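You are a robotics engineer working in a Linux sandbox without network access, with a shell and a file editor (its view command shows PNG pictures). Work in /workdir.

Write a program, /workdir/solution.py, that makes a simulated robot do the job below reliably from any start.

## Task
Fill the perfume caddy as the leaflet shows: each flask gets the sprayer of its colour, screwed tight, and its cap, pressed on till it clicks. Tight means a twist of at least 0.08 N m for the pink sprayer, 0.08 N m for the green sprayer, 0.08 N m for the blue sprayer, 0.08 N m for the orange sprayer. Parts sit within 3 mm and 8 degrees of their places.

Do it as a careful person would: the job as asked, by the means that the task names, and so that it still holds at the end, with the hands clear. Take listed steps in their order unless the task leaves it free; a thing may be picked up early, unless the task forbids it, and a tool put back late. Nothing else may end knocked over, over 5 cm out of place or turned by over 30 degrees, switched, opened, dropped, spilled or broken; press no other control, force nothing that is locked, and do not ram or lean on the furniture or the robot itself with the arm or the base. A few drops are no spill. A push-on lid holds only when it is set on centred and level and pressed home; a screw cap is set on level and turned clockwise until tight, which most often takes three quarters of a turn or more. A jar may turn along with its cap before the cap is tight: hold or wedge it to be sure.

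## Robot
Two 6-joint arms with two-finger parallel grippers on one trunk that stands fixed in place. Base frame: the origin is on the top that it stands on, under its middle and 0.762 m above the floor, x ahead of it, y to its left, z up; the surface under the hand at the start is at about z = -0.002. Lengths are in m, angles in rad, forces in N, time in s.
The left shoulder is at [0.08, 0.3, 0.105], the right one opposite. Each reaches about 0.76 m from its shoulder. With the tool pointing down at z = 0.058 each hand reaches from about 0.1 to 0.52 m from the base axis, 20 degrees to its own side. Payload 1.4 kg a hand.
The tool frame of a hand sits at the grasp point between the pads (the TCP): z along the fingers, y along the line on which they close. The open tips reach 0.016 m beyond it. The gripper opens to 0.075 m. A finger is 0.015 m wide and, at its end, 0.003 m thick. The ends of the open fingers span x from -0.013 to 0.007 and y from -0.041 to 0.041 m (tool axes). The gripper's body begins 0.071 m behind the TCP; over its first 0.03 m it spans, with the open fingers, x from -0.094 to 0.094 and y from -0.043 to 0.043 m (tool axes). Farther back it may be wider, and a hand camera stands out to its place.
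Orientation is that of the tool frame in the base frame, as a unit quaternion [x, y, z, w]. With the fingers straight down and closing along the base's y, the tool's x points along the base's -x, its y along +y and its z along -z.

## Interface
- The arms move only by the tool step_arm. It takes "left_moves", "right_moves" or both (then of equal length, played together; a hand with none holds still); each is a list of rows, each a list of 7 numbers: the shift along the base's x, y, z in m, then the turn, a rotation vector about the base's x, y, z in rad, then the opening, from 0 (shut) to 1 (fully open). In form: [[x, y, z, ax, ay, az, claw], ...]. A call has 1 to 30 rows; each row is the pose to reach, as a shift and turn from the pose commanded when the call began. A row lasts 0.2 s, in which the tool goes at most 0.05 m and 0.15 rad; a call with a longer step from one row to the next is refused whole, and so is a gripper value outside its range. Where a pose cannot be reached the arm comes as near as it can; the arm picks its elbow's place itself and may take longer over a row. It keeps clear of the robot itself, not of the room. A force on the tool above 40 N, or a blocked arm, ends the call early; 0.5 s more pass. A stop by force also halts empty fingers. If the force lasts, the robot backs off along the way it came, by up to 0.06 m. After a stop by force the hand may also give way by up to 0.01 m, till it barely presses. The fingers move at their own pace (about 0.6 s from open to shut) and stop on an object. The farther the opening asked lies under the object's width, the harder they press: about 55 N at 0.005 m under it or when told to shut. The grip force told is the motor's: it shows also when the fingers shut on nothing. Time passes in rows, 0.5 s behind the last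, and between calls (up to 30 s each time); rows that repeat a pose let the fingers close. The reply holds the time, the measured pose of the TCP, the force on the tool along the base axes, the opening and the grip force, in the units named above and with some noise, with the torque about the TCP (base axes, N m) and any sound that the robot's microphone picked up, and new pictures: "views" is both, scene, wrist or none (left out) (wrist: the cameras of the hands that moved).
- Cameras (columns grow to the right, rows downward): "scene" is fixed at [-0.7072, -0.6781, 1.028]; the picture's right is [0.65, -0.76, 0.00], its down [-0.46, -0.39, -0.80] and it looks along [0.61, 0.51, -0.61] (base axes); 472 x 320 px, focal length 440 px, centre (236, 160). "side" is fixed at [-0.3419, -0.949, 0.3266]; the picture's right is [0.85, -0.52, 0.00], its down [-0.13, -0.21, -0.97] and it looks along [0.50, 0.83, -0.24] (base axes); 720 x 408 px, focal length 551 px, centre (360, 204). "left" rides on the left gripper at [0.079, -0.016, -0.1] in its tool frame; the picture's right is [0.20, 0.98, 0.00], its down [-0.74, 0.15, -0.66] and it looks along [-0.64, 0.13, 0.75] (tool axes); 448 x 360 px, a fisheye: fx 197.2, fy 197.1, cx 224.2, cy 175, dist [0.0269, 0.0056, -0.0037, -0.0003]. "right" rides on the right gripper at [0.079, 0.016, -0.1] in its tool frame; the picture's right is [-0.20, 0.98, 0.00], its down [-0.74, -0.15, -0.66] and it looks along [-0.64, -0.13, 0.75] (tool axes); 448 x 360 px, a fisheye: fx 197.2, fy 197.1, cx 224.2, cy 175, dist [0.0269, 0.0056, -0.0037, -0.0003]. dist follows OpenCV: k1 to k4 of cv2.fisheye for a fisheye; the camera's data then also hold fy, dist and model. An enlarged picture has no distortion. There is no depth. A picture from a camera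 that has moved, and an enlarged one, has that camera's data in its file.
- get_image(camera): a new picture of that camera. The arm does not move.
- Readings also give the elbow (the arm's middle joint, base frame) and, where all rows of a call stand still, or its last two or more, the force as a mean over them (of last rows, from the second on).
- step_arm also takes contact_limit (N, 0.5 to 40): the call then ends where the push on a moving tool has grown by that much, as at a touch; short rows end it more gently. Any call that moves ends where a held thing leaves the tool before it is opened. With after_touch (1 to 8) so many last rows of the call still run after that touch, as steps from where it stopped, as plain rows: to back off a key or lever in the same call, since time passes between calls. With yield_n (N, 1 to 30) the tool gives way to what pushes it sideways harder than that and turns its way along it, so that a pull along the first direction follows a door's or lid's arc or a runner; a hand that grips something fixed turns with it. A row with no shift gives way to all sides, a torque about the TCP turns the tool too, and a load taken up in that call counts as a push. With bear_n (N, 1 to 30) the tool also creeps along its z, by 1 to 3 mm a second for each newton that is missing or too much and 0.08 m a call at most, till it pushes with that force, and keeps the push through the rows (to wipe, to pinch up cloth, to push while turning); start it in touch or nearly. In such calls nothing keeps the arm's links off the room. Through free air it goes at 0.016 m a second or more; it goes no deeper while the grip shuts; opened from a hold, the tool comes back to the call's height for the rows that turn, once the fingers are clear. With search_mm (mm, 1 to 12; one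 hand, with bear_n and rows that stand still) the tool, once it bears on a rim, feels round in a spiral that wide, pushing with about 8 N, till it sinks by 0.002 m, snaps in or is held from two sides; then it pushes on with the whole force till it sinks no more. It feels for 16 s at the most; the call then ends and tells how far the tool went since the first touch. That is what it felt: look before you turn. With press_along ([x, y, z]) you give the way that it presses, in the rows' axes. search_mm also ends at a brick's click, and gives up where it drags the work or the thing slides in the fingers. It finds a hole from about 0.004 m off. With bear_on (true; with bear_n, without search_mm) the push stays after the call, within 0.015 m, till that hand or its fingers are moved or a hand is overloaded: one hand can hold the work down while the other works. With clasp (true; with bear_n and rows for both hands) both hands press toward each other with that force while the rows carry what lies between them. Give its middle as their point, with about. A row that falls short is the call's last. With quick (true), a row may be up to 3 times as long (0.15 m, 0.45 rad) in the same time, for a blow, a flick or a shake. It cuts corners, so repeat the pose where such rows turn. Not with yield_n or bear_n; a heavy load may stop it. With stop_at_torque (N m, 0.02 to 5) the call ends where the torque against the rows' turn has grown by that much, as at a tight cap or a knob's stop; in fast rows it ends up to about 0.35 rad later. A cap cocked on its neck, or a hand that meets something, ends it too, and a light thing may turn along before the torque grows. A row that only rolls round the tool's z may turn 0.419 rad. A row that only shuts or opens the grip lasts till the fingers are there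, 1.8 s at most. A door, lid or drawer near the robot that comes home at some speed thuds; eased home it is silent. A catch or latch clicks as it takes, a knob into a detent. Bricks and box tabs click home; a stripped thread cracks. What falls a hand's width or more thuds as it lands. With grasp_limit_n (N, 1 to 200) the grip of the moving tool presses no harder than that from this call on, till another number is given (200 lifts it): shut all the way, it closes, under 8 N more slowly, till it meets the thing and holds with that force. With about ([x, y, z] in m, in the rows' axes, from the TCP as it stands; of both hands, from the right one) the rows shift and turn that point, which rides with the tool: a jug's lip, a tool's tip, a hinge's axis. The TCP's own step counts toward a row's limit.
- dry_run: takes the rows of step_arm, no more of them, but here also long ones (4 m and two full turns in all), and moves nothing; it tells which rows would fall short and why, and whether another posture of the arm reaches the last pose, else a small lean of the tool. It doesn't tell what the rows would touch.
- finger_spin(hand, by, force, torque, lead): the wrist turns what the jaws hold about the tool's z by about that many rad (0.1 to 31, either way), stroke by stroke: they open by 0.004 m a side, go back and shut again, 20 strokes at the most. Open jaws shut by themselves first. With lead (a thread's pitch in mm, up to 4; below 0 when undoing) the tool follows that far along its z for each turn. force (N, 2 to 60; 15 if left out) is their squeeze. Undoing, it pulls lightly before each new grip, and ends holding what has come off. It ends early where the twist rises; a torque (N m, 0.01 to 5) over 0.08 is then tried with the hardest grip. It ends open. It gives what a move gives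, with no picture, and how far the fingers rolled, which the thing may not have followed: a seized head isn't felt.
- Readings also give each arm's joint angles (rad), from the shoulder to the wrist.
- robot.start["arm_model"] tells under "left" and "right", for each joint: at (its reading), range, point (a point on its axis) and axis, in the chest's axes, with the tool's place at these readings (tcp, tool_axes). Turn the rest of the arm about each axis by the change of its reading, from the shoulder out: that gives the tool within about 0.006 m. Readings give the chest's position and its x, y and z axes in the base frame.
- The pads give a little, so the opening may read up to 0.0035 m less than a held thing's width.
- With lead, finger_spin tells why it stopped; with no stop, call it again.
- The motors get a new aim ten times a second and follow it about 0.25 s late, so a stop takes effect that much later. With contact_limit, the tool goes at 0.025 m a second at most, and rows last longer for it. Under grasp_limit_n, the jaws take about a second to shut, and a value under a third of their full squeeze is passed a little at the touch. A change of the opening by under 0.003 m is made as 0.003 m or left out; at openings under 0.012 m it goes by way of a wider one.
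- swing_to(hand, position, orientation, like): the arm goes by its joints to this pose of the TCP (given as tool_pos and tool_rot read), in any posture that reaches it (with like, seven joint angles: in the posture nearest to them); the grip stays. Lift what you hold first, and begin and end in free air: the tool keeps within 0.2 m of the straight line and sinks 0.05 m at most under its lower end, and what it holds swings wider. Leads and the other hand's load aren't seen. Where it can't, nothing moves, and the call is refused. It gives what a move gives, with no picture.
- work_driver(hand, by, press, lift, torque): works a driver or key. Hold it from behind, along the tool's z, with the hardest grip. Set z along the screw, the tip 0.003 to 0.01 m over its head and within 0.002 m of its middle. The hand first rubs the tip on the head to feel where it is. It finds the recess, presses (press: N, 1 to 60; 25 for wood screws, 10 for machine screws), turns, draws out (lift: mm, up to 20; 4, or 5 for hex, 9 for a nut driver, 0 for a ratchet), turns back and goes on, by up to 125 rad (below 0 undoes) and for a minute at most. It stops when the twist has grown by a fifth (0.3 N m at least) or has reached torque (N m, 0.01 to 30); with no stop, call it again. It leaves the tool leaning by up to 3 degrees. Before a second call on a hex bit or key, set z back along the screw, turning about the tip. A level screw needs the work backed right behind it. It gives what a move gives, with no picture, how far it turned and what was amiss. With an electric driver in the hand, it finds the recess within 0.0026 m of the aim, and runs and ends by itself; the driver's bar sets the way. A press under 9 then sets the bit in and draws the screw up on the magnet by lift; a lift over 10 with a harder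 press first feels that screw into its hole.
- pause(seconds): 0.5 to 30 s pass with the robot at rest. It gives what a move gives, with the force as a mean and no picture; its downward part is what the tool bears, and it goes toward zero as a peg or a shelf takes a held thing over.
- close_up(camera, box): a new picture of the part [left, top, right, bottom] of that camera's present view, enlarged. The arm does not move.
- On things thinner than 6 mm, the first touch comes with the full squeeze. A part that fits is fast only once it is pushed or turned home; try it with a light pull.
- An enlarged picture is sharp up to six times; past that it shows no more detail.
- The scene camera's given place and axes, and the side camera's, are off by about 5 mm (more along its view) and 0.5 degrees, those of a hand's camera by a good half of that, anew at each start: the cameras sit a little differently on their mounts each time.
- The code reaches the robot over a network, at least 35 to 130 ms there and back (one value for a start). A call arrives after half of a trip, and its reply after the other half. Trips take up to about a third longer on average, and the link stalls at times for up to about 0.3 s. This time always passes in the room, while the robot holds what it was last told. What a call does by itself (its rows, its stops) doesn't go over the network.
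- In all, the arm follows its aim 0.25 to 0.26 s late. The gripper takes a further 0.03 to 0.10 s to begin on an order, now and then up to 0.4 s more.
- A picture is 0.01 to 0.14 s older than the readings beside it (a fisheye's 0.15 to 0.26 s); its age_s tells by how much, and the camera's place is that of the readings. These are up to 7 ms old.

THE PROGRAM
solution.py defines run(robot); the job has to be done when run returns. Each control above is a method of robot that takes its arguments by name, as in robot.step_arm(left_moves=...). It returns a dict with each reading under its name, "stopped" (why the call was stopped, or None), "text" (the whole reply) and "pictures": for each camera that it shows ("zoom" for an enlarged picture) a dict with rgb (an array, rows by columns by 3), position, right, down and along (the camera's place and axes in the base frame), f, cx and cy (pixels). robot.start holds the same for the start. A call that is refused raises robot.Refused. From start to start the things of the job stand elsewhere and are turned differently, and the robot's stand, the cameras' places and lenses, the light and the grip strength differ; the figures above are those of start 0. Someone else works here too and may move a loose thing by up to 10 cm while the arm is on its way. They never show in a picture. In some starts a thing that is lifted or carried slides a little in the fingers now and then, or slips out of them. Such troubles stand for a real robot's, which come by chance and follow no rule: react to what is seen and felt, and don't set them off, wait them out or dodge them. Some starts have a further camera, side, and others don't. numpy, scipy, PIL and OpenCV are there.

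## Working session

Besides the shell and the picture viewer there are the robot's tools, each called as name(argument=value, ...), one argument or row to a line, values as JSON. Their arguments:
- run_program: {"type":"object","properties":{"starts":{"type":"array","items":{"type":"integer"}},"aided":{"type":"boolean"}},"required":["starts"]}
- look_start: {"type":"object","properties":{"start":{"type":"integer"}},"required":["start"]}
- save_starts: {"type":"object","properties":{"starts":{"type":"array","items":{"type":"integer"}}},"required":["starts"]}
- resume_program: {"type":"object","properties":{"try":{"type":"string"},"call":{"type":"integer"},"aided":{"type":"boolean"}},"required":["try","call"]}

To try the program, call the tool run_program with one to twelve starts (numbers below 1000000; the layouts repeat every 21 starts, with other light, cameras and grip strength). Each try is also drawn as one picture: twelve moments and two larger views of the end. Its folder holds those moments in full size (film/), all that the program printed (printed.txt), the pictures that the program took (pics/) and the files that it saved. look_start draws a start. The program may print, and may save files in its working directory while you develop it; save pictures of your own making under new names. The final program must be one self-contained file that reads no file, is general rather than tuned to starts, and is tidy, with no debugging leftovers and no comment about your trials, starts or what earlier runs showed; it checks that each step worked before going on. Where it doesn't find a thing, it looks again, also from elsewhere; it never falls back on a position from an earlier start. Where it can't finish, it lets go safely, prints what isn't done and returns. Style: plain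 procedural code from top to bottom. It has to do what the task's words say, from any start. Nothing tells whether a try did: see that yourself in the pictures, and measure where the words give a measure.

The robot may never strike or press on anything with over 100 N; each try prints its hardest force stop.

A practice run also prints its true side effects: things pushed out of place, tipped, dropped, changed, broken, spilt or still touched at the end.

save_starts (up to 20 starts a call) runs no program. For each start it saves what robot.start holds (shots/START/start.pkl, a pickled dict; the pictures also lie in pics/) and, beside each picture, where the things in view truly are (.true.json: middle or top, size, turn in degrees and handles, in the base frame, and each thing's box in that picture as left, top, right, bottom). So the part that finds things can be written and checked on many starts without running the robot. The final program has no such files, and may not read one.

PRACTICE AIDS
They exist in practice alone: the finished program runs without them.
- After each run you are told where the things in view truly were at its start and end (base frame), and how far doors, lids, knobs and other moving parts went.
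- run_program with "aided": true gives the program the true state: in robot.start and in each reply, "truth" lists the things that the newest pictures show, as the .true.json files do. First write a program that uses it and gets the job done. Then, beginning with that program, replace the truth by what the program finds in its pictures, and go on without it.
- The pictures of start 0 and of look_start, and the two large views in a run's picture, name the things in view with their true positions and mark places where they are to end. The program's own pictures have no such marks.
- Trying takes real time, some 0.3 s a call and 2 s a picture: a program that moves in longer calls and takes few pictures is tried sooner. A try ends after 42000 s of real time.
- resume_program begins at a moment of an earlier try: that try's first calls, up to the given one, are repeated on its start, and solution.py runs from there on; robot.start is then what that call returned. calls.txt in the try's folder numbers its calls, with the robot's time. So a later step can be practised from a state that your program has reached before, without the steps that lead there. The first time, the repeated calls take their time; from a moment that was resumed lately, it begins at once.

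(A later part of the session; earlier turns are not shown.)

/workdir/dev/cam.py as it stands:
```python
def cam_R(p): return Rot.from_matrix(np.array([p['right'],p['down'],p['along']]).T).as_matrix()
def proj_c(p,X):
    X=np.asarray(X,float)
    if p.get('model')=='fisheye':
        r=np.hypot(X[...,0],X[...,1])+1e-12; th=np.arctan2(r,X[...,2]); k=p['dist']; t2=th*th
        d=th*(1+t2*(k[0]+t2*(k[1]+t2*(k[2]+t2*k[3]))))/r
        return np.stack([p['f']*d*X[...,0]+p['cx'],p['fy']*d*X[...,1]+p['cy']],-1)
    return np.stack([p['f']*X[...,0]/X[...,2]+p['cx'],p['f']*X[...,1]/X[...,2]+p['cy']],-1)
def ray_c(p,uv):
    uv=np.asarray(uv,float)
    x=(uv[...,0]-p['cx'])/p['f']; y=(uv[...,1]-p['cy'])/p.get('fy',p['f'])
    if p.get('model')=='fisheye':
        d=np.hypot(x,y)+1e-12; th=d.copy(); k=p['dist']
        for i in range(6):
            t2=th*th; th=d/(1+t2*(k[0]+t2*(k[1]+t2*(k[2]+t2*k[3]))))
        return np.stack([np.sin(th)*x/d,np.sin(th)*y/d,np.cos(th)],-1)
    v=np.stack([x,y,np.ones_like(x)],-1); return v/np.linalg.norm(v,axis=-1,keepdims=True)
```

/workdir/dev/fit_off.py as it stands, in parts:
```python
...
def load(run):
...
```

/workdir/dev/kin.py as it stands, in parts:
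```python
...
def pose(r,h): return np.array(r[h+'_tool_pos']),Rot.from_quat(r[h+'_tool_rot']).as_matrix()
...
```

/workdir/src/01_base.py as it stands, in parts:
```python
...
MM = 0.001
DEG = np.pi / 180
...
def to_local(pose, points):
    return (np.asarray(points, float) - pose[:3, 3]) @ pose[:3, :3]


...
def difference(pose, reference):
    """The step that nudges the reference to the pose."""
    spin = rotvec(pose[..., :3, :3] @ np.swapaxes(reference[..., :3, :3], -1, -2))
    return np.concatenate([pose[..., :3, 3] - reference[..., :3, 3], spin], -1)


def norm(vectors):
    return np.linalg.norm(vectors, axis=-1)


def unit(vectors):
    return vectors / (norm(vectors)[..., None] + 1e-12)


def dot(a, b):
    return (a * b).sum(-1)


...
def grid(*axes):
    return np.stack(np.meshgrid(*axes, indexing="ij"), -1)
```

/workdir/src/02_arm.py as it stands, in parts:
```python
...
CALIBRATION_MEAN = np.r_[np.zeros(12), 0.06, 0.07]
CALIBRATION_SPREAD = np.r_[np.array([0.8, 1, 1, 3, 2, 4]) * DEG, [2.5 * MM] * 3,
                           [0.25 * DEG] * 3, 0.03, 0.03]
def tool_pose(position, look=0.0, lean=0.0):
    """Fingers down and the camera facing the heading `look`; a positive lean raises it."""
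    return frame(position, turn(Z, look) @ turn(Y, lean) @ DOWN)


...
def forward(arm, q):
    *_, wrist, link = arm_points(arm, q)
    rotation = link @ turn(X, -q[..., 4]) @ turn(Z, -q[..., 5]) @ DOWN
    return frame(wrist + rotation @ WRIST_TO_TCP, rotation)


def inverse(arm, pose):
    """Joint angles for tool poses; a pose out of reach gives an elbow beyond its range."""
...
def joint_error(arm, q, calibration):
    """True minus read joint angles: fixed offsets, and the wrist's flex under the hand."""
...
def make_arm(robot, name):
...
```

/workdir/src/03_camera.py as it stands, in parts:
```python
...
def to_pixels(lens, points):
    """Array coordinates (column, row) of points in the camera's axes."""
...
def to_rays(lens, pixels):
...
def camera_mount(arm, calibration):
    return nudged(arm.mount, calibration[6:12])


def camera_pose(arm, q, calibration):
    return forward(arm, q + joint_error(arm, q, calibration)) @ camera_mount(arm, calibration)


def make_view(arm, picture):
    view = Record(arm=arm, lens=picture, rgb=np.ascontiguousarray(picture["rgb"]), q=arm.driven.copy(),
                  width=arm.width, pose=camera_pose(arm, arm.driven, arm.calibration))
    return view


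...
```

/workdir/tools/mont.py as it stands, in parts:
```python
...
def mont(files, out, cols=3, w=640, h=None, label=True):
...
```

```bash
cd /workdir && cat dev/ba_off.py dev/ba_off2.py tools/mont.py; du -sh runs; df -h /workdir | tail -1
```

```text
exec(open('dev/kin.py').read()); exec(open('dev/cam.py').read())
import sys, scipy.sparse as sp, scipy.sparse.linalg as spl
np.set_printoptions(suppress=True,precision=2,linewidth=200)
run=sys.argv[1]
log=pickle.load(open(f'runs/{run}/log.pkl','rb'))
V=[(h,r,im['pictures'][h]) for h,r,_,im in log if h in('left','right')]
sift=cv2.SIFT_create(contrastThreshold=0.02,enable_precise_upscale=True)
masks={}
for h in('left','right'):
    S=np.array([p['rgb'].mean(2) for hh,r,p in V if hh==h])
    m=(np.percentile(S,92,axis=0)>75).astype(np.uint8); m[255:,95:375]=0
    poly=np.array([[170,150],[95,262],[180,360],[300,360],[375,240],[280,130],[268,140],[278,250],[195,250],[185,160]])
    if h=='left': poly[:,0]=448-poly[:,0]
    cv2.fillPoly(m,[poly],0)
    masks[h]=cv2.erode(m,np.ones((9,9)))
F=[]
for h,r,p in V:
    g=cv2.cvtColor(p['rgb'],cv2.COLOR_RGB2GRAY)
    k,d=sift.detectAndCompute(g,masks[h])
    uv=np.array([a.pt for a in k])+0.5; sz=np.array([a.size for a in k]); ok=sz<9
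    d=np.sqrt(d/d.sum(1,keepdims=True))
    F.append((ray_c(p,uv[ok]),d[ok],uv[ok]))
print('feat',np.mean([len(f[0]) for f in F]))
Rs=np.array([cam_R(p) for _,_,p in V]); Cs=np.array([p['position'] for _,_,p in V]); R0=Rs.copy(); C0=Cs.copy()
n=len(V); M=[]
for i in range(n):
    for j in range(i):
        S=F[i][1]@F[j][1].T
        b=S.argmax(1); s=np.sort(S,1); d1=np.sqrt(np.maximum(2-2*s[:,-1],0)); d2=np.sqrt(2-2*s[:,-2])
        ok=(d1<0.75*d2)&(S.argmax(0)[b]==np.arange(len(b)))
        for a in np.where(ok)[0]: M.append((i,a,j,b[a]))
M=np.array(M); print('matches',len(M))
ra=np.array([F[i][0][a] for i,a in M[:,:2]]); rb=np.array([F[i][0][a] for i,a in M[:,2:]])
I,J=M[:,0],M[:,2]
def epi(Ri,Ci,Rj,Cj):
    a=np.einsum('nij,nj->ni',Ri,ra); b=np.einsum('nij,nj->ni',Rj,rb); t=Cj-Ci
    return np.einsum('ni,ni->n',np.cross(a,b),t)/np.sqrt((np.cross(a,t)**2).sum(1)+(np.cross(b,t)**2).sum(1))
for it,sc in enumerate([.05,.05,.03,.03,.02,.01,.01,.005,.005,.003,.003,.002,.002,.002]):
    e=epi(Rs[I],Cs[I],Rs[J],Cs[J]); cols=[];vals=[]
    for k in range(3):
        d=np.eye(3)[k]*1e-6
        for c,v in ((6*I+k,epi(Rs[I],Cs[I]+d,Rs[J],Cs[J])),(6*I+3+k,epi(rv(d)@Rs[I],Cs[I],Rs[J],Cs[J])),(6*J+k,epi(Rs[I],Cs[I],Rs[J],Cs[J]+d)),(6*J+3+k,epi(Rs[I],Cs[I],rv(d)@Rs[J],Cs[J]))):
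            cols.append(c); vals.append((v-e)/1e-6)
    w=1/(1+(e/sc)**2)/sc
    Jm=sp.csr_matrix((np.concatenate([v*w for v in vals]),(np.tile(np.arange(len(e)),12),np.concatenate(cols))),shape=(len(e),6*n))
    pw=np.tile([1/.01]*3+[1/.06]*3,n)**2
    x=np.hstack([Cs-C0,Rot.from_matrix(Rs@R0.transpose(0,2,1)).as_rotvec()]).ravel()
    d=-np.linalg.solve((Jm.T@Jm).toarray()+np.diag(pw),Jm.T@(e*w)+pw*x).reshape(n,6)
    Cs=Cs+d[:,:3]; Rs=Rot.from_rotvec(d[:,3:]).as_matrix()@Rs
print('inl',(np.abs(e)<0.005).mean(),np.median(np.abs(e))*197)
pickle.dump(dict(Rs=Rs,Cs=Cs,R0=R0,C0=C0,M=M[np.abs(e)<.004],F=F),open(f'runs/{run}/ba.pkl','wb'))
x=x.reshape(n,6)
for i in range(0,n,9): print(V[i][0],x[i,:3]*1000,np.degrees(x[i,3:]))
exec(open('dev/kin.py').read()); exec(open('dev/cam.py').read())
import sys, scipy.sparse as sp, scipy.sparse.linalg as spl
from scipy.sparse.csgraph import connected_components
np.set_printoptions(suppress=True,precision=3,linewidth=200)
run=sys.argv[1]
log=pickle.load(open(f'runs/{run}/log.pkl','rb')); B=pickle.load(open(f'runs/{run}/ba.pkl','rb'))
V=[(h,r,im['pictures'][h]) for h,r,_,im in log if h in('left','right')]
F,M,Rs,Cs=B['F'],B['M'],B['Rs'],B['Cs']; n=len(V)
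off=np.cumsum([0]+[len(f[0]) for f in F]); rays=np.vstack([f[0] for f in F]); UV=np.vstack([f[2] for f in F]); view=np.repeat(np.arange(n),np.diff(off))
_,lab=connected_components(sp.coo_matrix((np.ones(len(M)),(off[M[:,0]]+M[:,1],off[M[:,2]]+M[:,3])),shape=(off[-1],)*2),directed=False)
X=[];obs=[];rng=np.random.default_rng(0)
def tri(c,d):
    P=np.eye(3)-d[:,:,None]*d[:,None]; return np.linalg.solve(P.sum(0)+1e-9*np.eye(3),np.einsum('nij,nj->i',P,c))
for l in np.where(np.bincount(lab)>=4)[0]:
    k=np.where(lab==l)[0]
    while len(k)>=4:
        c=Cs[view[k]]; d=np.einsum('nij,nj->ni',Rs[view[k]],rays[k]); best=None
        for t in range(15):
            s=rng.choice(len(k),2,replace=False); x=tri(c[s],d[s]); u=x-c; u/=np.linalg.norm(u,axis=1)[:,None]+1e-12
            ok=np.linalg.norm(u-d,axis=1)<0.012
            if best is None or ok.sum()>best.sum(): best=ok
        if best.sum()<4: break
        if (d[best]@d[best].T).min()<0.99:
            obs+=[(len(X),a) for a in k[best]]; X.append(tri(c[best],d[best]))
        k=k[~best]
X=np.array(X); obs=np.array(obs); pi=obs[:,0]; vi=view[obs[:,1]]; uv=UV[obs[:,1]]; hi=np.array([v[0]=='left' for v in V]).astype(int)[vi]
print(len(X),len(obs)); K=np.zeros((2,5)); PP=[V[0][2],V[-1][2]]
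def res(Rv,Cv,Xv,K):
    Xc=np.einsum('nji,nj->ni',Rv,Xv-Cv); o=np.zeros_like(uv)
    for a in(0,1):
        p=dict(PP[a]); p['f']+=K[a,0]; p['fy']+=K[a,1]; p['cx']+=K[a,2]; p['cy']+=K[a,3]; p['dist']=p['dist']+[K[a,4]/200,0,0,0]
        o[hi==a]=proj_c(p,Xc[hi==a])
    return o-uv
for it in range(12):
    e=res(Rs[vi],Cs[vi],X[pi],K); cols=[];vals=[]
    for k in range(3):
        d=np.eye(3)[k]*1e-6
        for c,v in((6*vi+k,res(Rs[vi],Cs[vi]+d,X[pi],K)),(6*vi+3+k,res(rv(d)@Rs[vi],Cs[vi],X[pi],K)),(6*n+10+3*pi+k,res(Rs[vi],Cs[vi],X[pi]+d,K))):
            cols.append(np.repeat(c,2)); vals.append((v-e)/1e-6)
    for k in range(5):
        cols.append(np.repeat(6*n+5*hi+k,2)); vals.append((res(Rs[vi],Cs[vi],X[pi],K+np.eye(5)[k]*1e-4)-e)/1e-4)
    sc=max(0.4,2*0.7**it); w=(1/np.sqrt(1+(e**2).sum(1)/sc**2)/0.3)[:,None]
    N=6*n+10+3*len(X)
    J=sp.csr_matrix((np.concatenate([(v*w).ravel() for v in vals]),(np.tile(np.arange(e.size),len(vals)),np.concatenate(cols))),shape=(e.size,N))
    pw=np.r_[np.tile([1/.02]*3+[1/.1]*3,n),np.ones(10)/5,np.ones(X.size)]**2
    x=np.r_[np.hstack([Cs-B['C0'],Rot.from_matrix(Rs@B['R0'].transpose(0,2,1)).as_rotvec()]).ravel(),K.ravel(),np.zeros(X.size)]
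    H=(J.T@J+sp.diags(pw)).tocsr(); g=J.T@(e*w).ravel()+pw*x; m=6*n+10
    Hb=H[m:,m:].tobsr((3,3)); Hb.data=np.linalg.inv(Hb.data); W=H[:m,m:]
    dc=-np.linalg.solve((H[:m,:m]-W@Hb@W.T).toarray(),g[:m]-W@(Hb@g[m:])); dx=-Hb@(g[m:]+W.T@dc)
    d=dc[:6*n].reshape(n,6); Cs=Cs+d[:,:3]; Rs=Rot.from_rotvec(d[:,3:]).as_matrix()@Rs; K=K+dc[6*n:].reshape(2,5); X=X+dx.reshape(-1,3)
print('med',np.median(np.linalg.norm(e,axis=1)),K)
B.update(Rs=Rs,Cs=Cs,X=X,pi=pi,vi=vi,uv=uv); pickle.dump(B,open(f'runs/{run}/ba.pkl','wb'))
import sys, cv2, numpy as np, os
def mont(files, out, cols=3, w=640, h=None, label=True):
    ims=[]
    for f in files:
        a=cv2.imread(f) if isinstance(f,str) else f
        hh=h or w
        s=min(w/a.shape[1], hh/a.shape[0])
        a=cv2.resize(a,None,fx=s,fy=s,interpolation=cv2.INTER_CUBIC if s>1 else cv2.INTER_AREA)
        if label and isinstance(f,str): cv2.putText(a,os.path.basename(f)[:-4],(3,14),0,0.45,(0,255,255),1)
        ims.append(a)
    rows=[]
    for r in range(0,len(ims),cols):
        sub=ims[r:r+cols]; H=max(i.shape[0] for i in sub)
        row=np.zeros((H,w*cols,3),np.uint8)
        for k,i in enumerate(sub): row[:i.shape[0],k*w:k*w+i.shape[1]]=i[:,:w]
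        rows.append(row)
    cv2.imwrite(out,np.vstack(rows))
if __name__=='__main__':
    mont(sys.argv[4:],sys.argv[1],int(sys.argv[2]),int(sys.argv[3]))
2.8G	runs
/dev/vda        252G  4.2G   77G   6% /
```

```bash
cd /workdir && mkdir -p data && for s in 0 1 2 3 4 5 6 7 8 9 10 11; do ln -sf ../runs/007_start$s/survey.pkl data/s$s.pkl; done; for s in 12 13 14 15 16 18 19; do ln -sf ../runs/008_start$s/survey.pkl data/s$s.pkl; done; ls data
cat > /tmp/a.py <<'E'
import pickle,sys; sys.path.insert(0,'tools'); from mont import mont
D=pickle.load(open('data/s12.pkl','rb'))
mont([v['lens']['rgb'][:260,:,::-1] for v in D['views'] if v['tag']=='wide' and v['arm']=='right'][:12],'/tmp/m.png',3,500)
for k,t in D['truth'].items(): print(k,{a:b for a,b in t.items() if a!='name'})
E
python3 /tmp/a.py
```

```text
s0.pkl
s1.pkl
s10.pkl
s11.pkl
s12.pkl
s13.pkl
s14.pkl
s15.pkl
s16.pkl
s18.pkl
s19.pkl
s2.pkl
s3.pkl
s4.pkl
s5.pkl
s6.pkl
s7.pkl
s8.pkl
s9.pkl
pink scent flask {'centre': [0.253, 0.171, 0.035], 'size': [0.028, 0.028, 0.068], 'yaw': -95.0, 'tilt': 0, 'foot_top_z': [0.001, 0.069]}
green scent flask {'centre': [0.348, 0.102, 0.035], 'size': [0.028, 0.028, 0.068], 'yaw': -68.0, 'tilt': 0, 'foot_top_z': [0.001, 0.069]}
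blue scent flask {'centre': [0.223, -0.375, 0.035], 'size': [0.028, 0.028, 0.068], 'yaw': 14.0, 'tilt': 0, 'foot_top_z': [0.001, 0.069]}
orange scent flask {'centre': [0.284, -0.438, 0.035], 'size': [0.028, 0.028, 0.068], 'yaw': -113.0, 'tilt': 0, 'foot_top_z': [0.001, 0.069]}
little funnel {'centre': [0.379, -0.241, 0.019], 'size': [0.033, 0.033, 0.036], 'yaw': 19.0, 'tilt': 0, 'foot_top_z': [0.001, 0.037]}
dropper {'centre': [0.404, -0.342, 0.027], 'size': [0.017, 0.017, 0.053], 'yaw': -34.0, 'tilt': 0, 'foot_top_z': [0.001, 0.054]}
pink sprayer {'centre': [0.433, 0.09, 0.018], 'size': [0.022, 0.021, 0.076], 'yaw': 92.0, 'tilt': 119, 'foot_top_z': [-0.011, 0.048]}
pink flask cap {'centre': [0.264, 0.319, 0.015], 'size': [0.025, 0.024, 0.028], 'yaw': -141.0, 'tilt': 0, 'foot_top_z': [0.001, 0.028]}
green sprayer {'centre': [0.49, 0.326, 0.005], 'size': [0.022, 0.021, 0.076], 'yaw': -164.0, 'tilt': 90, 'foot_top_z': [-0.01, 0.02]}
green flask cap {'centre': [0.317, 0.269, 0.015], 'size': [0.025, 0.024, 0.028], 'yaw': -40.0, 'tilt': 0, 'foot_top_z': [0.001, 0.028]}
blue sprayer {'centre': [0.334, -0.338, 0.011], 'size': [0.022, 0.021, 0.076], 'yaw': -170.0, 'tilt': 90, 'foot_top_z': [0.001, 0.022]}
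blue flask cap {'centre': [0.423, -0.396, 0.007], 'size': [0.025, 0.024, 0.028], 'yaw': -89.0, 'tilt': 90, 'foot_top_z': [-0.009, 0.022]}
orange sprayer {'centre': [0.205, -0.112, 0.011], 'size': [0.022, 0.021, 0.076], 'yaw': 177.0, 'tilt': 90, 'foot_top_z': [0.001, 0.022]}
orange flask cap {'centre': [0.189, -0.444, 0.015], 'size': [0.025, 0.024, 0.028], 'yaw': 72.0, 'tilt': 0, 'foot_top_z': [0.001, 0.028]}
nail polish cap0.29 {'centre': [0.533, 0.29, 0.04], 'size': [0.016, 0.015, 0.07], 'yaw': -89.0, 'tilt': 0, 'foot_top_z': [0.005, 0.075]}
nail polish cap0.21 {'centre': [0.516, 0.211, 0.04], 'size': [0.016, 0.015, 0.07], 'yaw': -98.0, 'tilt': 0, 'foot_top_z': [0.005, 0.075]}
perfume caddy {'centre': [0.274, -0.172, 0.018], 'size': [0.295, 0.086, 0.035], 'yaw': -95.0, 'tilt': 0, 'foot_top_z': [0.001, 0.036]}
checked cloth {'centre': [0.346, 0.456, -0.002], 'corners': [[0.452, 0.551, 0.0], [0.244, 0.564, -0.003], [0.234, 0.353, -0.001], [0.439, 0.337, -0.001]], 'top_z': 0.005, 'own_corners': [[0.234, 0.353, -0.001], [0.439, 0.337, -0.001], [0.452, 0.551, 0.0], [0.244, 0.564, -0.003]], 'lies_open': 0.98}
face wash tube cap {'centre': [0.19, -0.527, 0.027], 'size': [0.05, 0.05, 0.024], 'yaw': 83.0, 'tilt': 79, 'foot_top_z': [0.0, 0.054]}
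face wash tube {'centre': [0.27, -0.537, 0.011], 'size': [0.068, 0.05, 0.166], 'yaw': 83.0, 'tilt': 79, 'foot_top_z': [-0.03, 0.052]}
trinket dish {'centre': [0.561, -0.425, 0.007], 'size': [0.11, 0.11, 0.024], 'yaw': -5.0, 'tilt': 0, 'foot_top_z': [-0.005, 0.019]}
lipstick stand {'centre': [0.512, -0.3, 0.01], 'size': [0.032, 0.098, 0.03], 'yaw': 85.0, 'tilt': 0, 'foot_top_z': [-0.005, 0.025]}
purple work board {'centre': [0.302, -0.081, 0.023], 'size': [0.82, 0.25, 0.056], 'yaw': -95.0, 'tilt': 0, 'foot_top_z': [-0.005, 0.051]}
```

View /tmp/m.png

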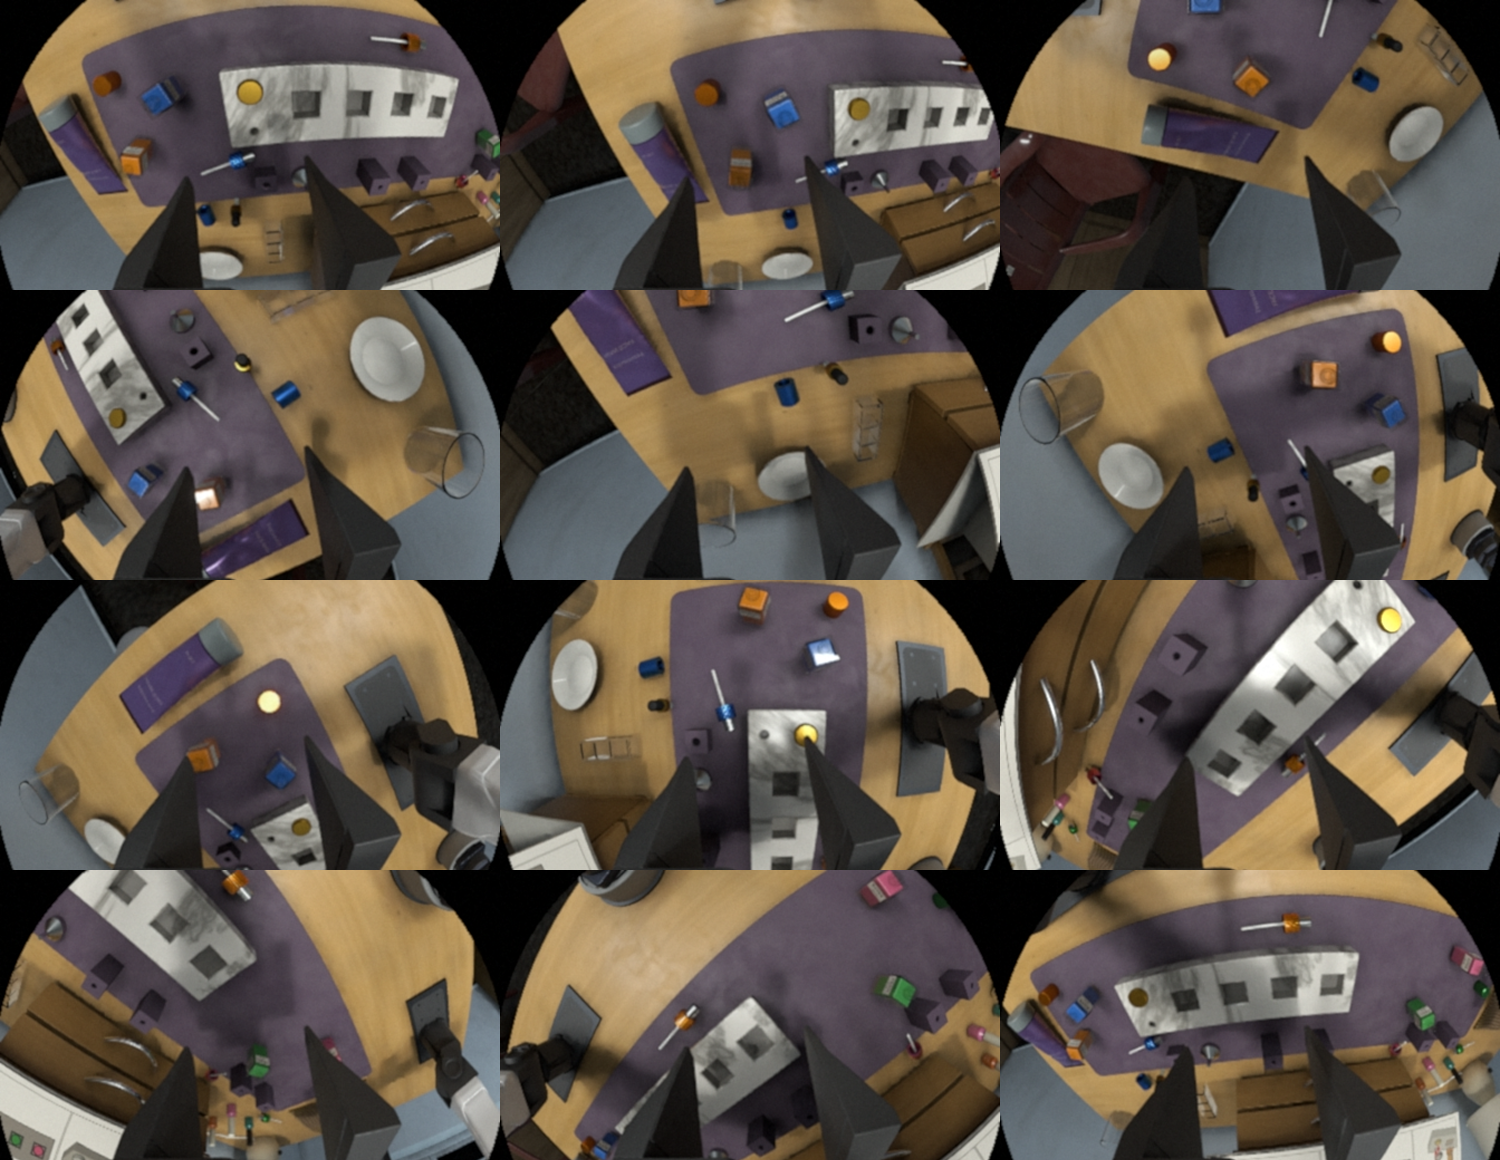

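```bash
cd /workdir && cat > dev/lib.py <<'E'
import glob,pickle,sys,time,os
sys.path.insert(0,'/workdir/tools'); from mont import mont
for _f in sorted(glob.glob('/workdir/src/*.py')): exec(compile(open(_f).read(),_f,'exec'))
np.set_printoptions(suppress=True,precision=2,linewidth=200)
STARTS=[s for s in range(20) if s!=17]
def load(s):
    D=pickle.load(open(f'/workdir/data/s{s}.pkl','rb'))
    robot=Record(start=D['start'])
    arms={n:make_arm(robot,n) for n in('left','right')}
    views=[]
    for d in D['views']:
        a=arms[d['arm']]; a.driven=d['q']; a.width=d['width']
        v=make_view(a,d['lens']); v.tag=d['tag']; v.stop=(d['arm'],d['stop']); v.other=d['other']; views.append(v)
    return arms,views,D['truth']
E
cat > /tmp/a.py <<'E'
exec(open('dev/lib.py').read())
ims=[]
for s in (0,3,7,12,15,19):
    arms,views,T=load(s)
    for h in('left','right'):
        S=np.array([v.rgb for v in views if v.tag=='wide' and v.arm.name==h])
        ims.append(np.percentile(S,85,axis=0).astype(np.uint8)[...,::-1])
        L=arms[h].lens
        print(s,h,L['f'],L['fy'],L['cx'],L['cy'],arms[h].mount[:3,3]*1000,arms[h].mount[:3,2]*100)
mont(ims,'/tmp/m.png',4,400)
E
python3 /tmp/a.py
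```

```text
0 left 197.2 197.1 224.2 175.0 [ 79.4  -16.9  -99.24] [-64.37  13.3   75.36]
0 right 197.2 197.1 224.2 175.0 [ 79.55  16.29 -98.14] [-64.47 -13.35  75.27]
3 left 197.2 197.1 224.2 175.0 [ 79.52 -17.2  -99.46] [-64.1   13.29  75.6 ]
3 right 197.2 197.1 224.2 175.0 [ 79.52  15.84 -98.27] [-64.07 -13.33  75.61]
7 left 197.2 197.1 224.2 175.0 [ 79.34 -17.14 -99.32] [-64.36  13.28  75.37]
7 right 197.2 197.1 224.2 175.0 [ 79.62  16.47 -98.25] [-64.33 -13.43  75.38]
12 left 197.2 197.1 224.2 175.0 [ 79.34 -17.35 -99.54] [-64.16  13.51  75.5 ]
12 right 197.2 197.1 224.2 175.0 [ 79.15  16.35 -98.23] [-64.14 -13.28  75.56]
15 left 197.2 197.1 224.2 175.0 [ 79.24 -17.55 -99.4 ] [-64.13  13.42  75.55]
15 right 197.2 197.1 224.2 175.0 [ 79.79  16.5  -98.48] [-64.26 -13.29  75.46]
19 left 197.2 197.1 224.2 175.0 [ 79.1  -17.1  -99.46] [-64.3   13.29  75.43]
19 right 197.2 197.1 224.2 175.0 [ 79.43  16.33 -98.24] [-64.4  -13.19  75.36]
```

View /tmp/m.png

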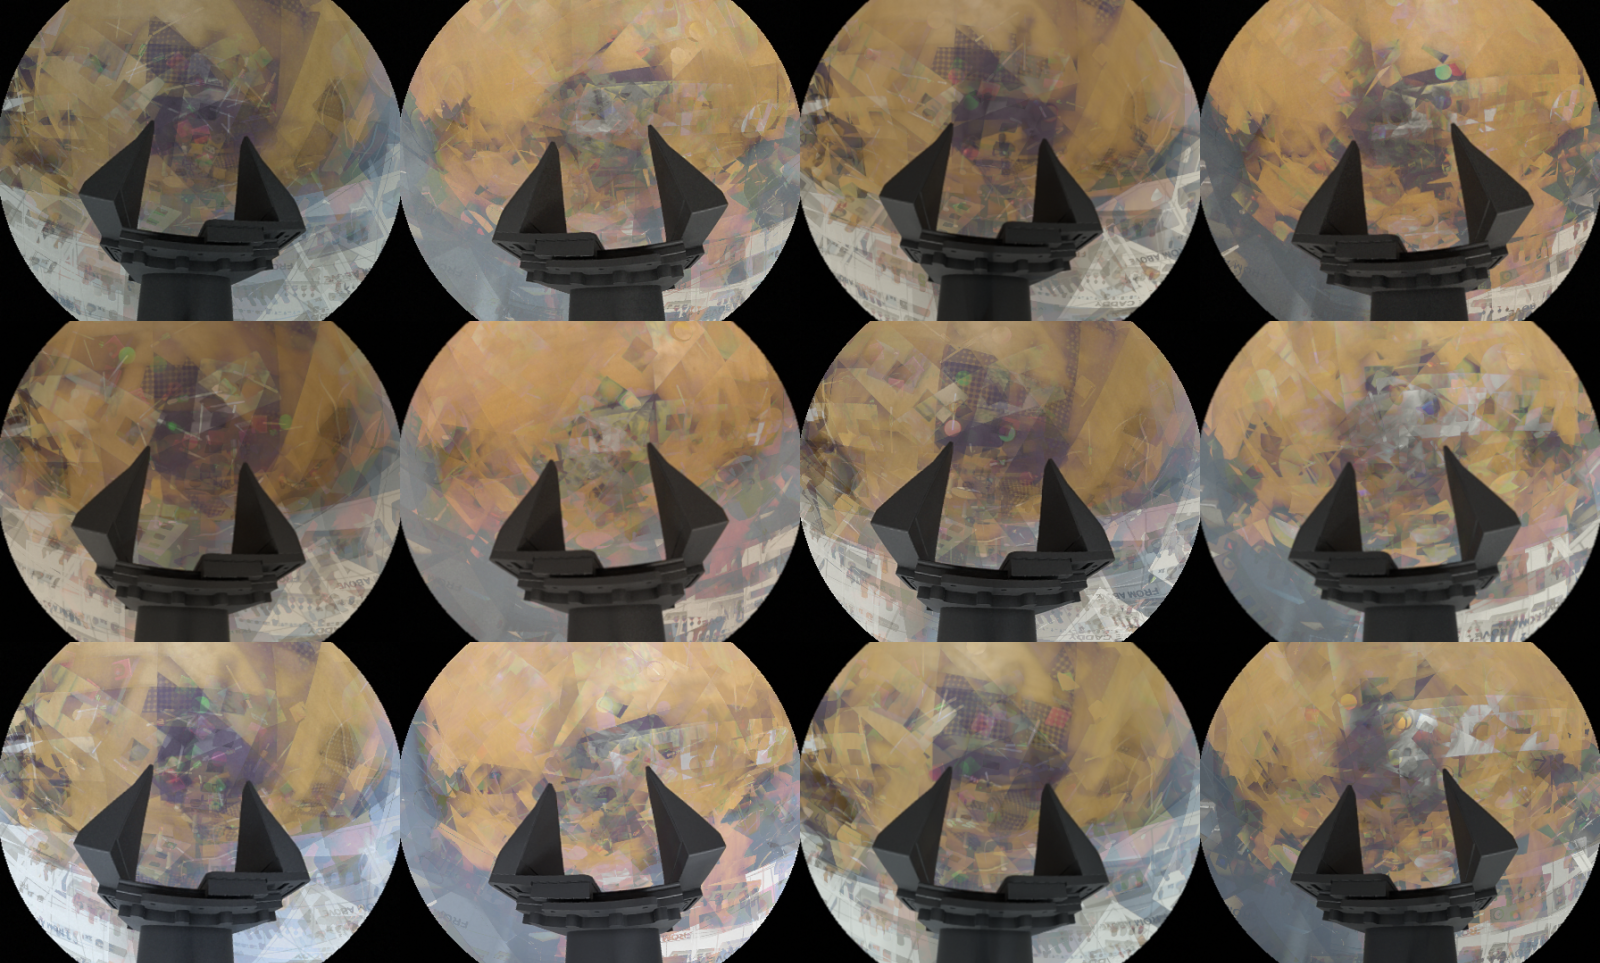

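```bash
cd /workdir && cat > dev/cal1.py <<'E'
exec(open('/workdir/dev/lib.py').read())
FINGER=[np.array([(7,0,16),(-4,0,16),(7,3,16),(-4,3,16),(7,0,-20),(7,10,-20),(-38,0,-20),(-38,10,-20)])*MM,
        np.array([(7,0,-20),(7,10,-20),(-38,0,-20),(-38,10,-20),(7,0,-42),(7,20,-42),(-70,0,-42),(-70,20,-42)])*MM,
        np.array([(7,0,-42),(7,20,-42),(-70,0,-42),(-70,20,-42),(-95,0,-47),(-95,22,-47),(7,23,-50),(7,0,-70),(7,23,-70),(-95,0,-70),(-95,23,-70)])*MM]
def box(lo,hi): return grid(*zip(lo,hi)).reshape(-1,3)
def hand_hulls(w):
    return [(f+[0,w/2,0])*[1,s,1] for f in FINGER for s in(-1,1)]+[box((-90,-46,-88),(9,46,-62))*MM,box((-75,-29,-190),(-15,29,-88))*MM]
def dense(h):
    t=np.linspace(0,1,5)[:,None,None,None]; return (h[:,None]*t+h[None]*(1-t)).reshape(-1,3)
def clear_mask(v,margin):
    m=np.ones(v.rgb.shape[:2],np.uint8); mt=camera_mount(v.arm,v.arm.calibration)
    for h in hand_hulls(v.width):
        cv2.fillConvexPoly(m,cv2.convexHull(np.clip(to_pixels(v.lens,to_local(mt,dense(h))),-3e4,3e4).astype(np.int32)),0)
    if v.lens.get('model')=='fisheye':
        m[norm(grid(np.arange(m.shape[0])-v.lens['cy'],np.arange(m.shape[1])-v.lens['cx']))>224]=0
    return (cv2.distanceTransform(m,cv2.DIST_L2,3)>margin*v.lens['f']).astype(np.uint8)
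def features(v,ct=0.02):
    sift=cv2.SIFT_create(500,contrastThreshold=ct,enable_precise_upscale=True)
    k,d=sift.detectAndCompute(cv2.cvtColor(v.rgb,cv2.COLOR_RGB2GRAY),clear_mask(v,0.05))
    if not len(k): return np.zeros((0,132),np.float32)
    size=np.array([a.size for a in k])
    return np.c_[to_rays(v.lens,np.array([a.pt for a in k])),(0.15+0.06*size)/v.lens['f'],np.sqrt(d/d.sum(1,keepdims=True))].astype(np.float32)[size/v.lens['f']<0.05]
def get_stops(views,tags=('wide','tile')):
    stops={}
    for v in views:
        s=stops.setdefault(v.stop,Record(arm=v.arm,q=v.q,views=[],slack=np.zeros(6),pose=v.pose)); s.views.append(v)
    for s in stops.values(): s.F=np.vstack([features(v) for v in s.views if v.tag in tags])
    return list(stops.values())
def match(stops):
    off=np.cumsum([0]+[len(s.F) for s in stops]); M=[]
    for i,a in enumerate(stops):
        for j,b in enumerate(stops[:i]):
            S=a.F[:,4:]@b.F[:,4:].T; k=np.arange(len(S)); best=S.argmax(1); mutual=S.argmax(0)[best]==k
            s1=S[k,best]; S[k,best]=0; ok=mutual&(1-s1<0.62*(1-S.max(1)))
            M.append(np.c_[off[i]+k[ok],off[j]+best[ok]])
    return np.vstack(M)
if __name__=='__main__':
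  for s in STARTS:
    arms,views,T=load(s); t=time.time(); stops=get_stops(views); t1=time.time(); M=match(stops)
    print(s,np.mean([len(a.F) for a in stops]),len(M),round(t1-t,1),round(time.time()-t1,1),flush=True)
    pickle.dump(([a.F[:,:4] for a in stops],M),open(f'/workdir/data/m{s}.pkl','wb'))
    if s==0: mont([(v.rgb*(0.5+0.5*clear_mask(v,0.001))[...,None]+np.array([60,0,0])*(1-clear_mask(v,0.001))[...,None]).astype(np.uint8)[...,::-1] for v in views[:3]],'/tmp/m.png',3,500)
E
python3 dev/cal1.py
```

```text
0 646.7307692307693 4270 2.6 0.2
1 714.3461538461538 4809 2.5 0.3
2 732.1153846153846 4964 2.5 0.3
3 764.5 4892 2.6 0.4
4 914.8846153846154 5102 2.7 0.5
5 725.3846153846154 5228 2.5 0.3
6 704.7307692307693 5341 2.5 0.3
7 713.8076923076923 5265 2.7 0.4
8 770.1923076923077 5494 2.6 0.3
9 743.2692307692307 4950 2.5 0.3
10 697.7692307692307 4347 2.8 0.4
11 975.7307692307693 6500 2.6 0.5
12 776.5384615384615 4868 2.4 0.3
13 847.8846153846154 4978 2.7 0.5
14 724.3461538461538 5551 2.7 0.3
15 642.3461538461538 5165 2.5 0.3
16 703.5384615384615 5229 2.5 0.4
18 696.4615384615385 4084 2.5 0.3
19 679.8461538461538 4791 2.6 0.3
```

View /tmp/m.png

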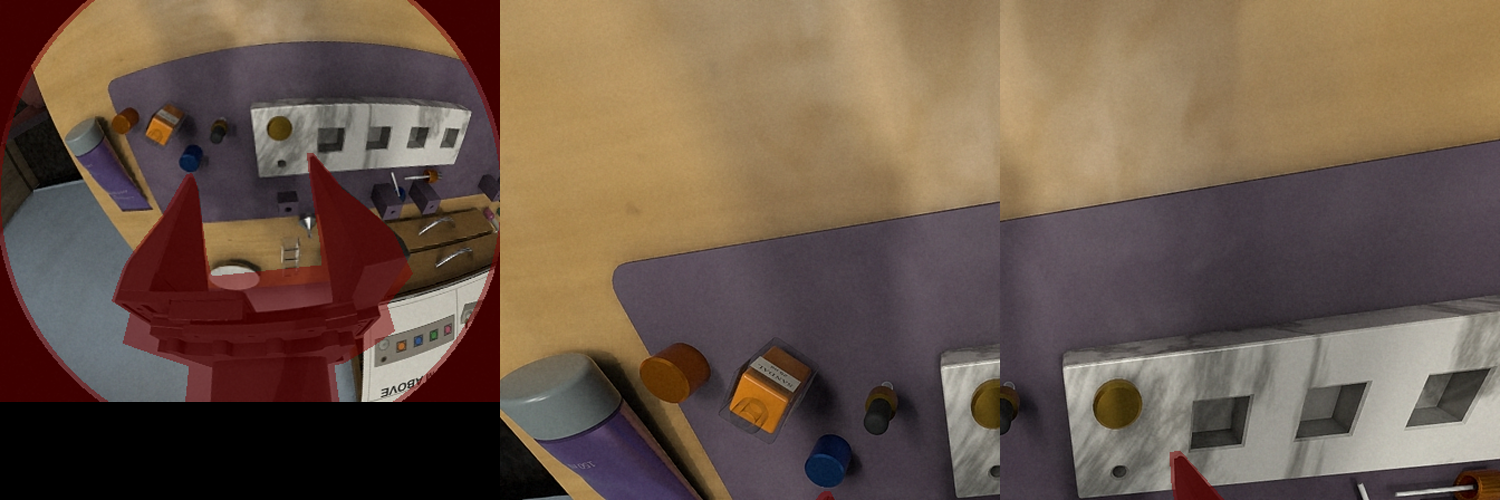

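```bash
cd /workdir && cat > dev/cal2.py <<'E'
_n=__name__; __name__='x'; exec(open('/workdir/dev/cal1.py').read()); __name__=_n
SLACK=np.array([.08,.05,.05,.06,.08,.08])*DEG
def setup(s):
    arms,views,T=load(s); F,M=pickle.load(open(f'/workdir/data/m{s}.pkl','rb')); stops={}
    for v in views:
        st=stops.setdefault(v.stop,Record(arm=v.arm,q=v.q,views=[])); st.views.append(v)
    stops=list(stops.values())
    return arms,views,T,stops,np.vstack(F).astype(float),np.repeat(np.arange(len(F)),[len(f) for f in F]),M
def poses_of(arms,stops,x):
    n=len(stops); out=np.zeros((n,4,4)); Q=np.array([s.q for s in stops])+x[28:].reshape(n,6)
    for k,a in enumerate(arms.values()):
        m=np.array([s.arm is a for s in stops]); out[m]=camera_pose(a,Q[m],x[14*k:14*k+14])
    return out
def chain(arms,stops,x):
    n=len(stops); P0=poses_of(arms,stops,x); J=np.zeros((n,6,len(x)))
    for k in range(28): J[:,:,k]=difference(poses_of(arms,stops,x+1e-6*np.eye(len(x))[k]),P0)/1e-6
    for k in range(6):
        J[np.arange(n),:,28+6*np.arange(n)+k]=J[:,:,k]+J[:,:,14+k]
    return P0,J.reshape(6*n,-1)
def blocks(vals,idx,count):
    # vals (m,r,c) at block column idx
    return sparse.bsr_matrix((vals,idx,np.arange(len(idx)+1)),shape=(len(idx)*vals.shape[1],count*vals.shape[2])).tocsr()
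def skew(v): return np.cross(np.eye(3),v[...,None,:])
def pairwise(arms,stops,F,own,M):
    n=len(stops); mean=np.r_[CALIBRATION_MEAN,CALIBRATION_MEAN,np.zeros(6*n)]; W=np.r_[CALIBRATION_SPREAD,CALIBRATION_SPREAD,np.tile(SLACK,n)]**-2.
    x=mean.copy(); I,J=own[M.T]; sig=np.hypot(*F[M.T,3]); mult=np.sqrt(np.bincount(M.ravel())[M].mean(1))
    for sc in list(np.geomspace(.06,.001,14))+[0]*5:
        P,C=chain(arms,stops,x)
        a=(P[I,:3,:3]@F[M[:,0],:3,None])[...,0]; b=(P[J,:3,:3]@F[M[:,1],:3,None])[...,0]; t=P[J,:3,3]-P[I,:3,3]
        N=np.sqrt((dot(np.cross(a,t),np.cross(a,t))+dot(np.cross(b,t),np.cross(b,t)))/2)[:,None]
        g=np.cross(a,b)/N; e=dot(g,t); g-=unit(t)*dot(g,unit(t))[:,None]
        s2=np.hypot(sig,sc); w=1/(1+(e/s2/2)**2)/s2/mult
        A=blocks((np.c_[-g,np.cross(a,np.cross(b,t))/N]*w[:,None])[:,None],I,n)+blocks((np.c_[g,np.cross(b,np.cross(t,a))/N]*w[:,None])[:,None],J,n)
        H=C.T@(A.T@A).toarray()@C+np.diag(W)
        x=x-np.linalg.solve(H,C.T@(A.T@(e*w))+W*(x-mean))
    return x,np.linalg.inv(H),e/sig,a,b,P
def full(arms,stops,F,own,M,x):
    n=len(stops); mean=np.r_[CALIBRATION_MEAN,CALIBRATION_MEAN,np.zeros(6*n)]; W=np.r_[CALIBRATION_SPREAD,CALIBRATION_SPREAD,np.tile(SLACK,n)]**-2.
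    _,lab=connected_components(sparse.coo_matrix((np.ones(len(M)),M.T),shape=(len(F),)*2),directed=False)
    use=np.bincount(lab)[lab]>=3; _,pi=np.unique(lab[use],return_inverse=True); vi=own[use]; r=F[use,:3]; sig=F[use,3]; m=pi.max()+1
    w=np.ones(len(r))
    for it in range(12):
        P,C=chain(arms,stops,x); d=(P[vi,:3,:3]@r[...,None])[...,0]; c=P[vi,:3,3]
        Q=np.eye(3)-d[:,:,None]*d[:,None]
        B=blocks(Q*w[:,None,None],pi,m); V=np.zeros((m,3,3))+1e-3*np.eye(3); np.add.at(V,pi,Q*w[:,None,None]**2); Vi=blocks(np.linalg.inv(V),np.arange(m),m)
        Xp=(Vi@(B.T@(c*w[:,None]).ravel())).reshape(-1,3)
        u=Xp[pi]-c; e=(Q@u[...,None])[...,0]; depth=dot(u,d)
        if it>=4:
            A=blocks(np.concatenate([-Q,Q@skew(u)],2)*w[:,None,None],vi,n); K=A.T@B
            H=C.T@(A.T@A-K@Vi@K.T).toarray()@C+np.diag(W)
            x=x-np.linalg.solve(H,C.T@(A.T@(e*w[:,None]).ravel())+W*(x-mean))
        z=norm(e)/np.maximum(depth,.05)/sig
        w=(depth>.05)/np.maximum(depth,.05)/sig/(1+(z/max(3,30*.5**it))**2)
    good=(np.bincount(pi,z<3)>=3)&(np.linalg.eigvalsh(V)[:,0]>1/.003**2)
    return x,np.linalg.inv(H),z,Xp[good]
def tcp_err(arms,x,x2):
    out=[]
    for k,a in enumerate(arms.values()):
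        q=inverse(a,np.array([tool_pose([.3,-.1,.08],-1. if k==0 else .7,.4 if k==0 else 0),tool_pose([.3,.35*a.side,.03])]))
        out.append((forward(a,q+joint_error(a,q,x[14*k:14*k+14]))-forward(a,q+joint_error(a,q,x2[14*k:14*k+14])))[:,:3,3])
    return np.array(out).reshape(-1,3)*1000
if __name__=='__main__':
  R=[]
  for s in STARTS:
    arms,views,T,stops,F,own,M=setup(s); t=time.time()
    x,S,z,a,b,P=pairwise(arms,stops,F,own,M); t1=time.time()
    x2,S2,z2,Xp=full(arms,stops,F,own,M[np.abs(z)<3],x)
    sd=np.std([tcp_err(arms,y,x2) for y in np.random.default_rng(0).multivariate_normal(x2,S2,40)],0)
    print(s,'inl',(np.abs(z)<3).mean().round(2),np.median(np.abs(z)).round(2),np.median(z2).round(2),len(Xp),'d',norm(tcp_err(arms,x,x2)),'sd',sd[0],sd[2],'slack',x2[28:].reshape(-1,6).std(0)/DEG,round(t1-t,1),round(time.time()-t1,1))
    R.append(x2[:28]); pickle.dump(dict(x=x2,x1=x,P=poses_of(arms,stops,x2),P1=poses_of(arms,stops,x),X=Xp),open(f'/workdir/data/c{s}.pkl','wb'))
  R=np.array(R).reshape(-1,2,14)/np.r_[[DEG]*6,[MM]*3,[DEG]*3,1,1]
  print(R.mean(0)); print(R.std(0))
E
python3 dev/cal2.py
```

```text
0 inl 0.28 60.2 0.68 169 d [0.76 0.52 2.18 1.71] sd [1.01 1.62 0.58] [0.56 0.62 1.87] slack [0.05 0.02 0.03 0.04 0.04 0.04] 0.4 0.3
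1 inl 0.28 74.17 0.67 182 d [0.54 0.12 0.63 0.38] sd [0.93 1.59 0.45] [0.41 0.46 1.22] slack [0.04 0.03 0.03 0.04 0.05 0.03] 0.4 0.3
2 inl 0.29 69.67 0.63 188 d [0.58 0.86 0.94 1.02] sd [0.95 1.28 0.46] [0.49 0.53 1.48] slack [0.04 0.02 0.02 0.04 0.05 0.04] 0.4 0.3
3 inl 0.22 90.3 0.72 118 d [0.85 0.35 1.11 1.2 ] sd [0.77 1.33 0.63] [0.46 0.52 1.33] slack [0.04 0.03 0.03 0.04 0.05 0.05] 0.4 0.3
4 inl 0.21 108.16 0.7 127 d [0.67 1.15 0.54 0.59] sd [0.81 1.14 0.62] [0.5  0.53 1.57] slack [0.04 0.02 0.03 0.03 0.03 0.04] 0.4 0.3
5 inl 0.29 63.7 0.62 206 d [0.98 0.45 0.88 1.07] sd [0.94 1.42 0.54] [0.5  0.49 1.5 ] slack [0.04 0.02 0.03 0.04 0.03 0.03] 0.4 0.3
6 inl 0.28 72.95 0.66 200 d [2.41 2.83 1.91 1.58] sd [0.71 1.17 0.56] [0.39 0.48 1.5 ] slack [0.04 0.02 0.02 0.04 0.07 0.04] 0.4 0.3
7 inl 0.3 61.31 0.75 201 d [1.22 1.22 1.36 1.39] sd [0.87 1.25 0.43] [0.35 0.48 1.49] slack [0.05 0.02 0.02 0.04 0.04 0.04] 0.4 0.3
8 inl 0.23 98.94 0.68 148 d [0.98 1.17 1.66 1.76] sd [0.78 1.18 0.45] [0.39 0.48 1.5 ] slack [0.03 0.03 0.03 0.05 0.07 0.05] 0.4 0.3
9 inl 0.27 82.2 0.64 190 d [0.75 0.53 1.65 1.61] sd [0.92 1.34 0.45] [0.45 0.55 1.54] slack [0.03 0.02 0.02 0.04 0.04 0.03] 0.4 0.3
10 inl 0.3 57.05 0.67 156 d [2.55 1.92 1.9  1.64] sd [0.85 1.17 0.68] [0.48 0.54 1.31] slack [0.03 0.02 0.03 0.04 0.04 0.03] 0.4 0.3
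11 inl 0.3 68.37 0.64 261 d [2.91 3.33 1.23 1.58] sd [0.78 1.29 0.41] [0.41 0.5  1.53] slack [0.04 0.02 0.03 0.05 0.04 0.04] 0.4 0.3
12 inl 0.29 66.35 0.61 175 d [1.42 1.37 0.76 0.56] sd [1.07 1.73 0.57] [0.44 0.54 1.47] slack [0.04 0.03 0.02 0.04 0.05 0.03] 0.4 0.3
13 inl 0.25 87.2 0.68 156 d [2.08 2.28 0.61 0.58] sd [0.91 1.42 0.48] [0.42 0.5  1.17] slack [0.03 0.02 0.03 0.04 0.05 0.04] 0.4 0.3
14 inl 0.27 83.32 0.67 208 d [0.97 1.57 0.6  0.55] sd [0.87 1.53 0.58] [0.51 0.49 1.36] slack [0.04 0.03 0.03 0.04 0.05 0.03] 0.4 0.3
15 inl 0.31 58.5 0.68 219 d [1.06 1.09 0.45 0.37] sd [0.93 1.6  0.49] [0.46 0.6  1.58] slack [0.03 0.03 0.04 0.04 0.05 0.03] 0.4 0.3
16 inl 0.33 51.15 0.52 254 d [0.77 0.68 0.25 0.21] sd [0.71 1.14 0.62] [0.42 0.42 1.3 ] slack [0.04 0.02 0.03 0.05 0.05 0.04] 0.4 0.3
18 inl 0.32 58.27 0.64 164 d [1.02 1.25 0.96 1.31] sd [1.04 1.63 0.63] [0.43 0.5  1.58] slack [0.03 0.02 0.02 0.04 0.05 0.03] 0.4 0.3
19 inl 0.26 91.81 0.63 158 d [0.44 0.54 1.86 2.36] sd [0.9  1.38 0.48] [0.48 0.54 1.39] slack [0.03 0.02 0.03 0.03 0.03 0.04] 0.4 0.3
[[-0.22  0.8  -0.55  0.7  -0.29 -0.11 -0.91  0.91 -0.64  0.04  0.   -0.02  0.06  0.08]
 [-0.04  0.59 -0.19  0.79  0.15 -0.51 -1.25  0.34 -1.43  0.05  0.04 -0.01  0.08  0.08]]
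[[1.17 0.35 0.54 1.84 1.08 1.48 1.92 1.62 2.76 0.2  0.15 0.04 0.01 0.01]
 [1.37 0.35 0.47 2.28 1.23 2.62 1.58 1.71 2.19 0.2  0.19 0.04 0.02 0.01]]
```

```bash
cd /workdir && cat >> dev/lib.py <<'E'
def loadc(s,key='c'):
    arms,views,T=load(s); C=pickle.load(open(f'/workdir/data/{key}{s}.pkl','rb')); ids=list(dict.fromkeys(v.stop for v in views))
    for v in views: v.pose=C['P'][ids.index(v.stop)]
    for k,a in enumerate(arms.values()): a.calibration=C['x'][14*k:14*k+14]
    return arms,views,T
E
cat > /tmp/a.py <<'E'
exec(open('dev/lib.py').read())
A={'flask':[],'sprayer':[],'cap':[],'funnel':[],'dropper':[]}
rng=np.random.default_rng(0)
for s in (0,3,5,9,12,14,16):
    arms,views,T=loadc(s)
    for v in views:
        k=v.tag.split()[-1]
        if k in A and norm(v.pose[:3,3]-T[v.tag]['centre'])<.3: A[k].append(v.rgb[...,::-1])
for k in A:
    i=rng.choice(len(A[k]),20,replace=False); mont([A[k][j][40:-40,40:-40] for j in i],f'/tmp/{k}.png',5,310)
E
python3 /tmp/a.py
```

```text
Traceback (most recent call last):
  File "/tmp/a.py", line 10, in <module>
    i=rng.choice(len(A[k]),20,replace=False); mont([A[k][j][40:-40,40:-40] for j in i],f'/tmp/{k}.png',5,310)
  File "numpy/random/_generator.pyx", line 920, in numpy.random._generator.Generator.choice
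ValueError: Cannot take a larger sample than population when replace is False
```

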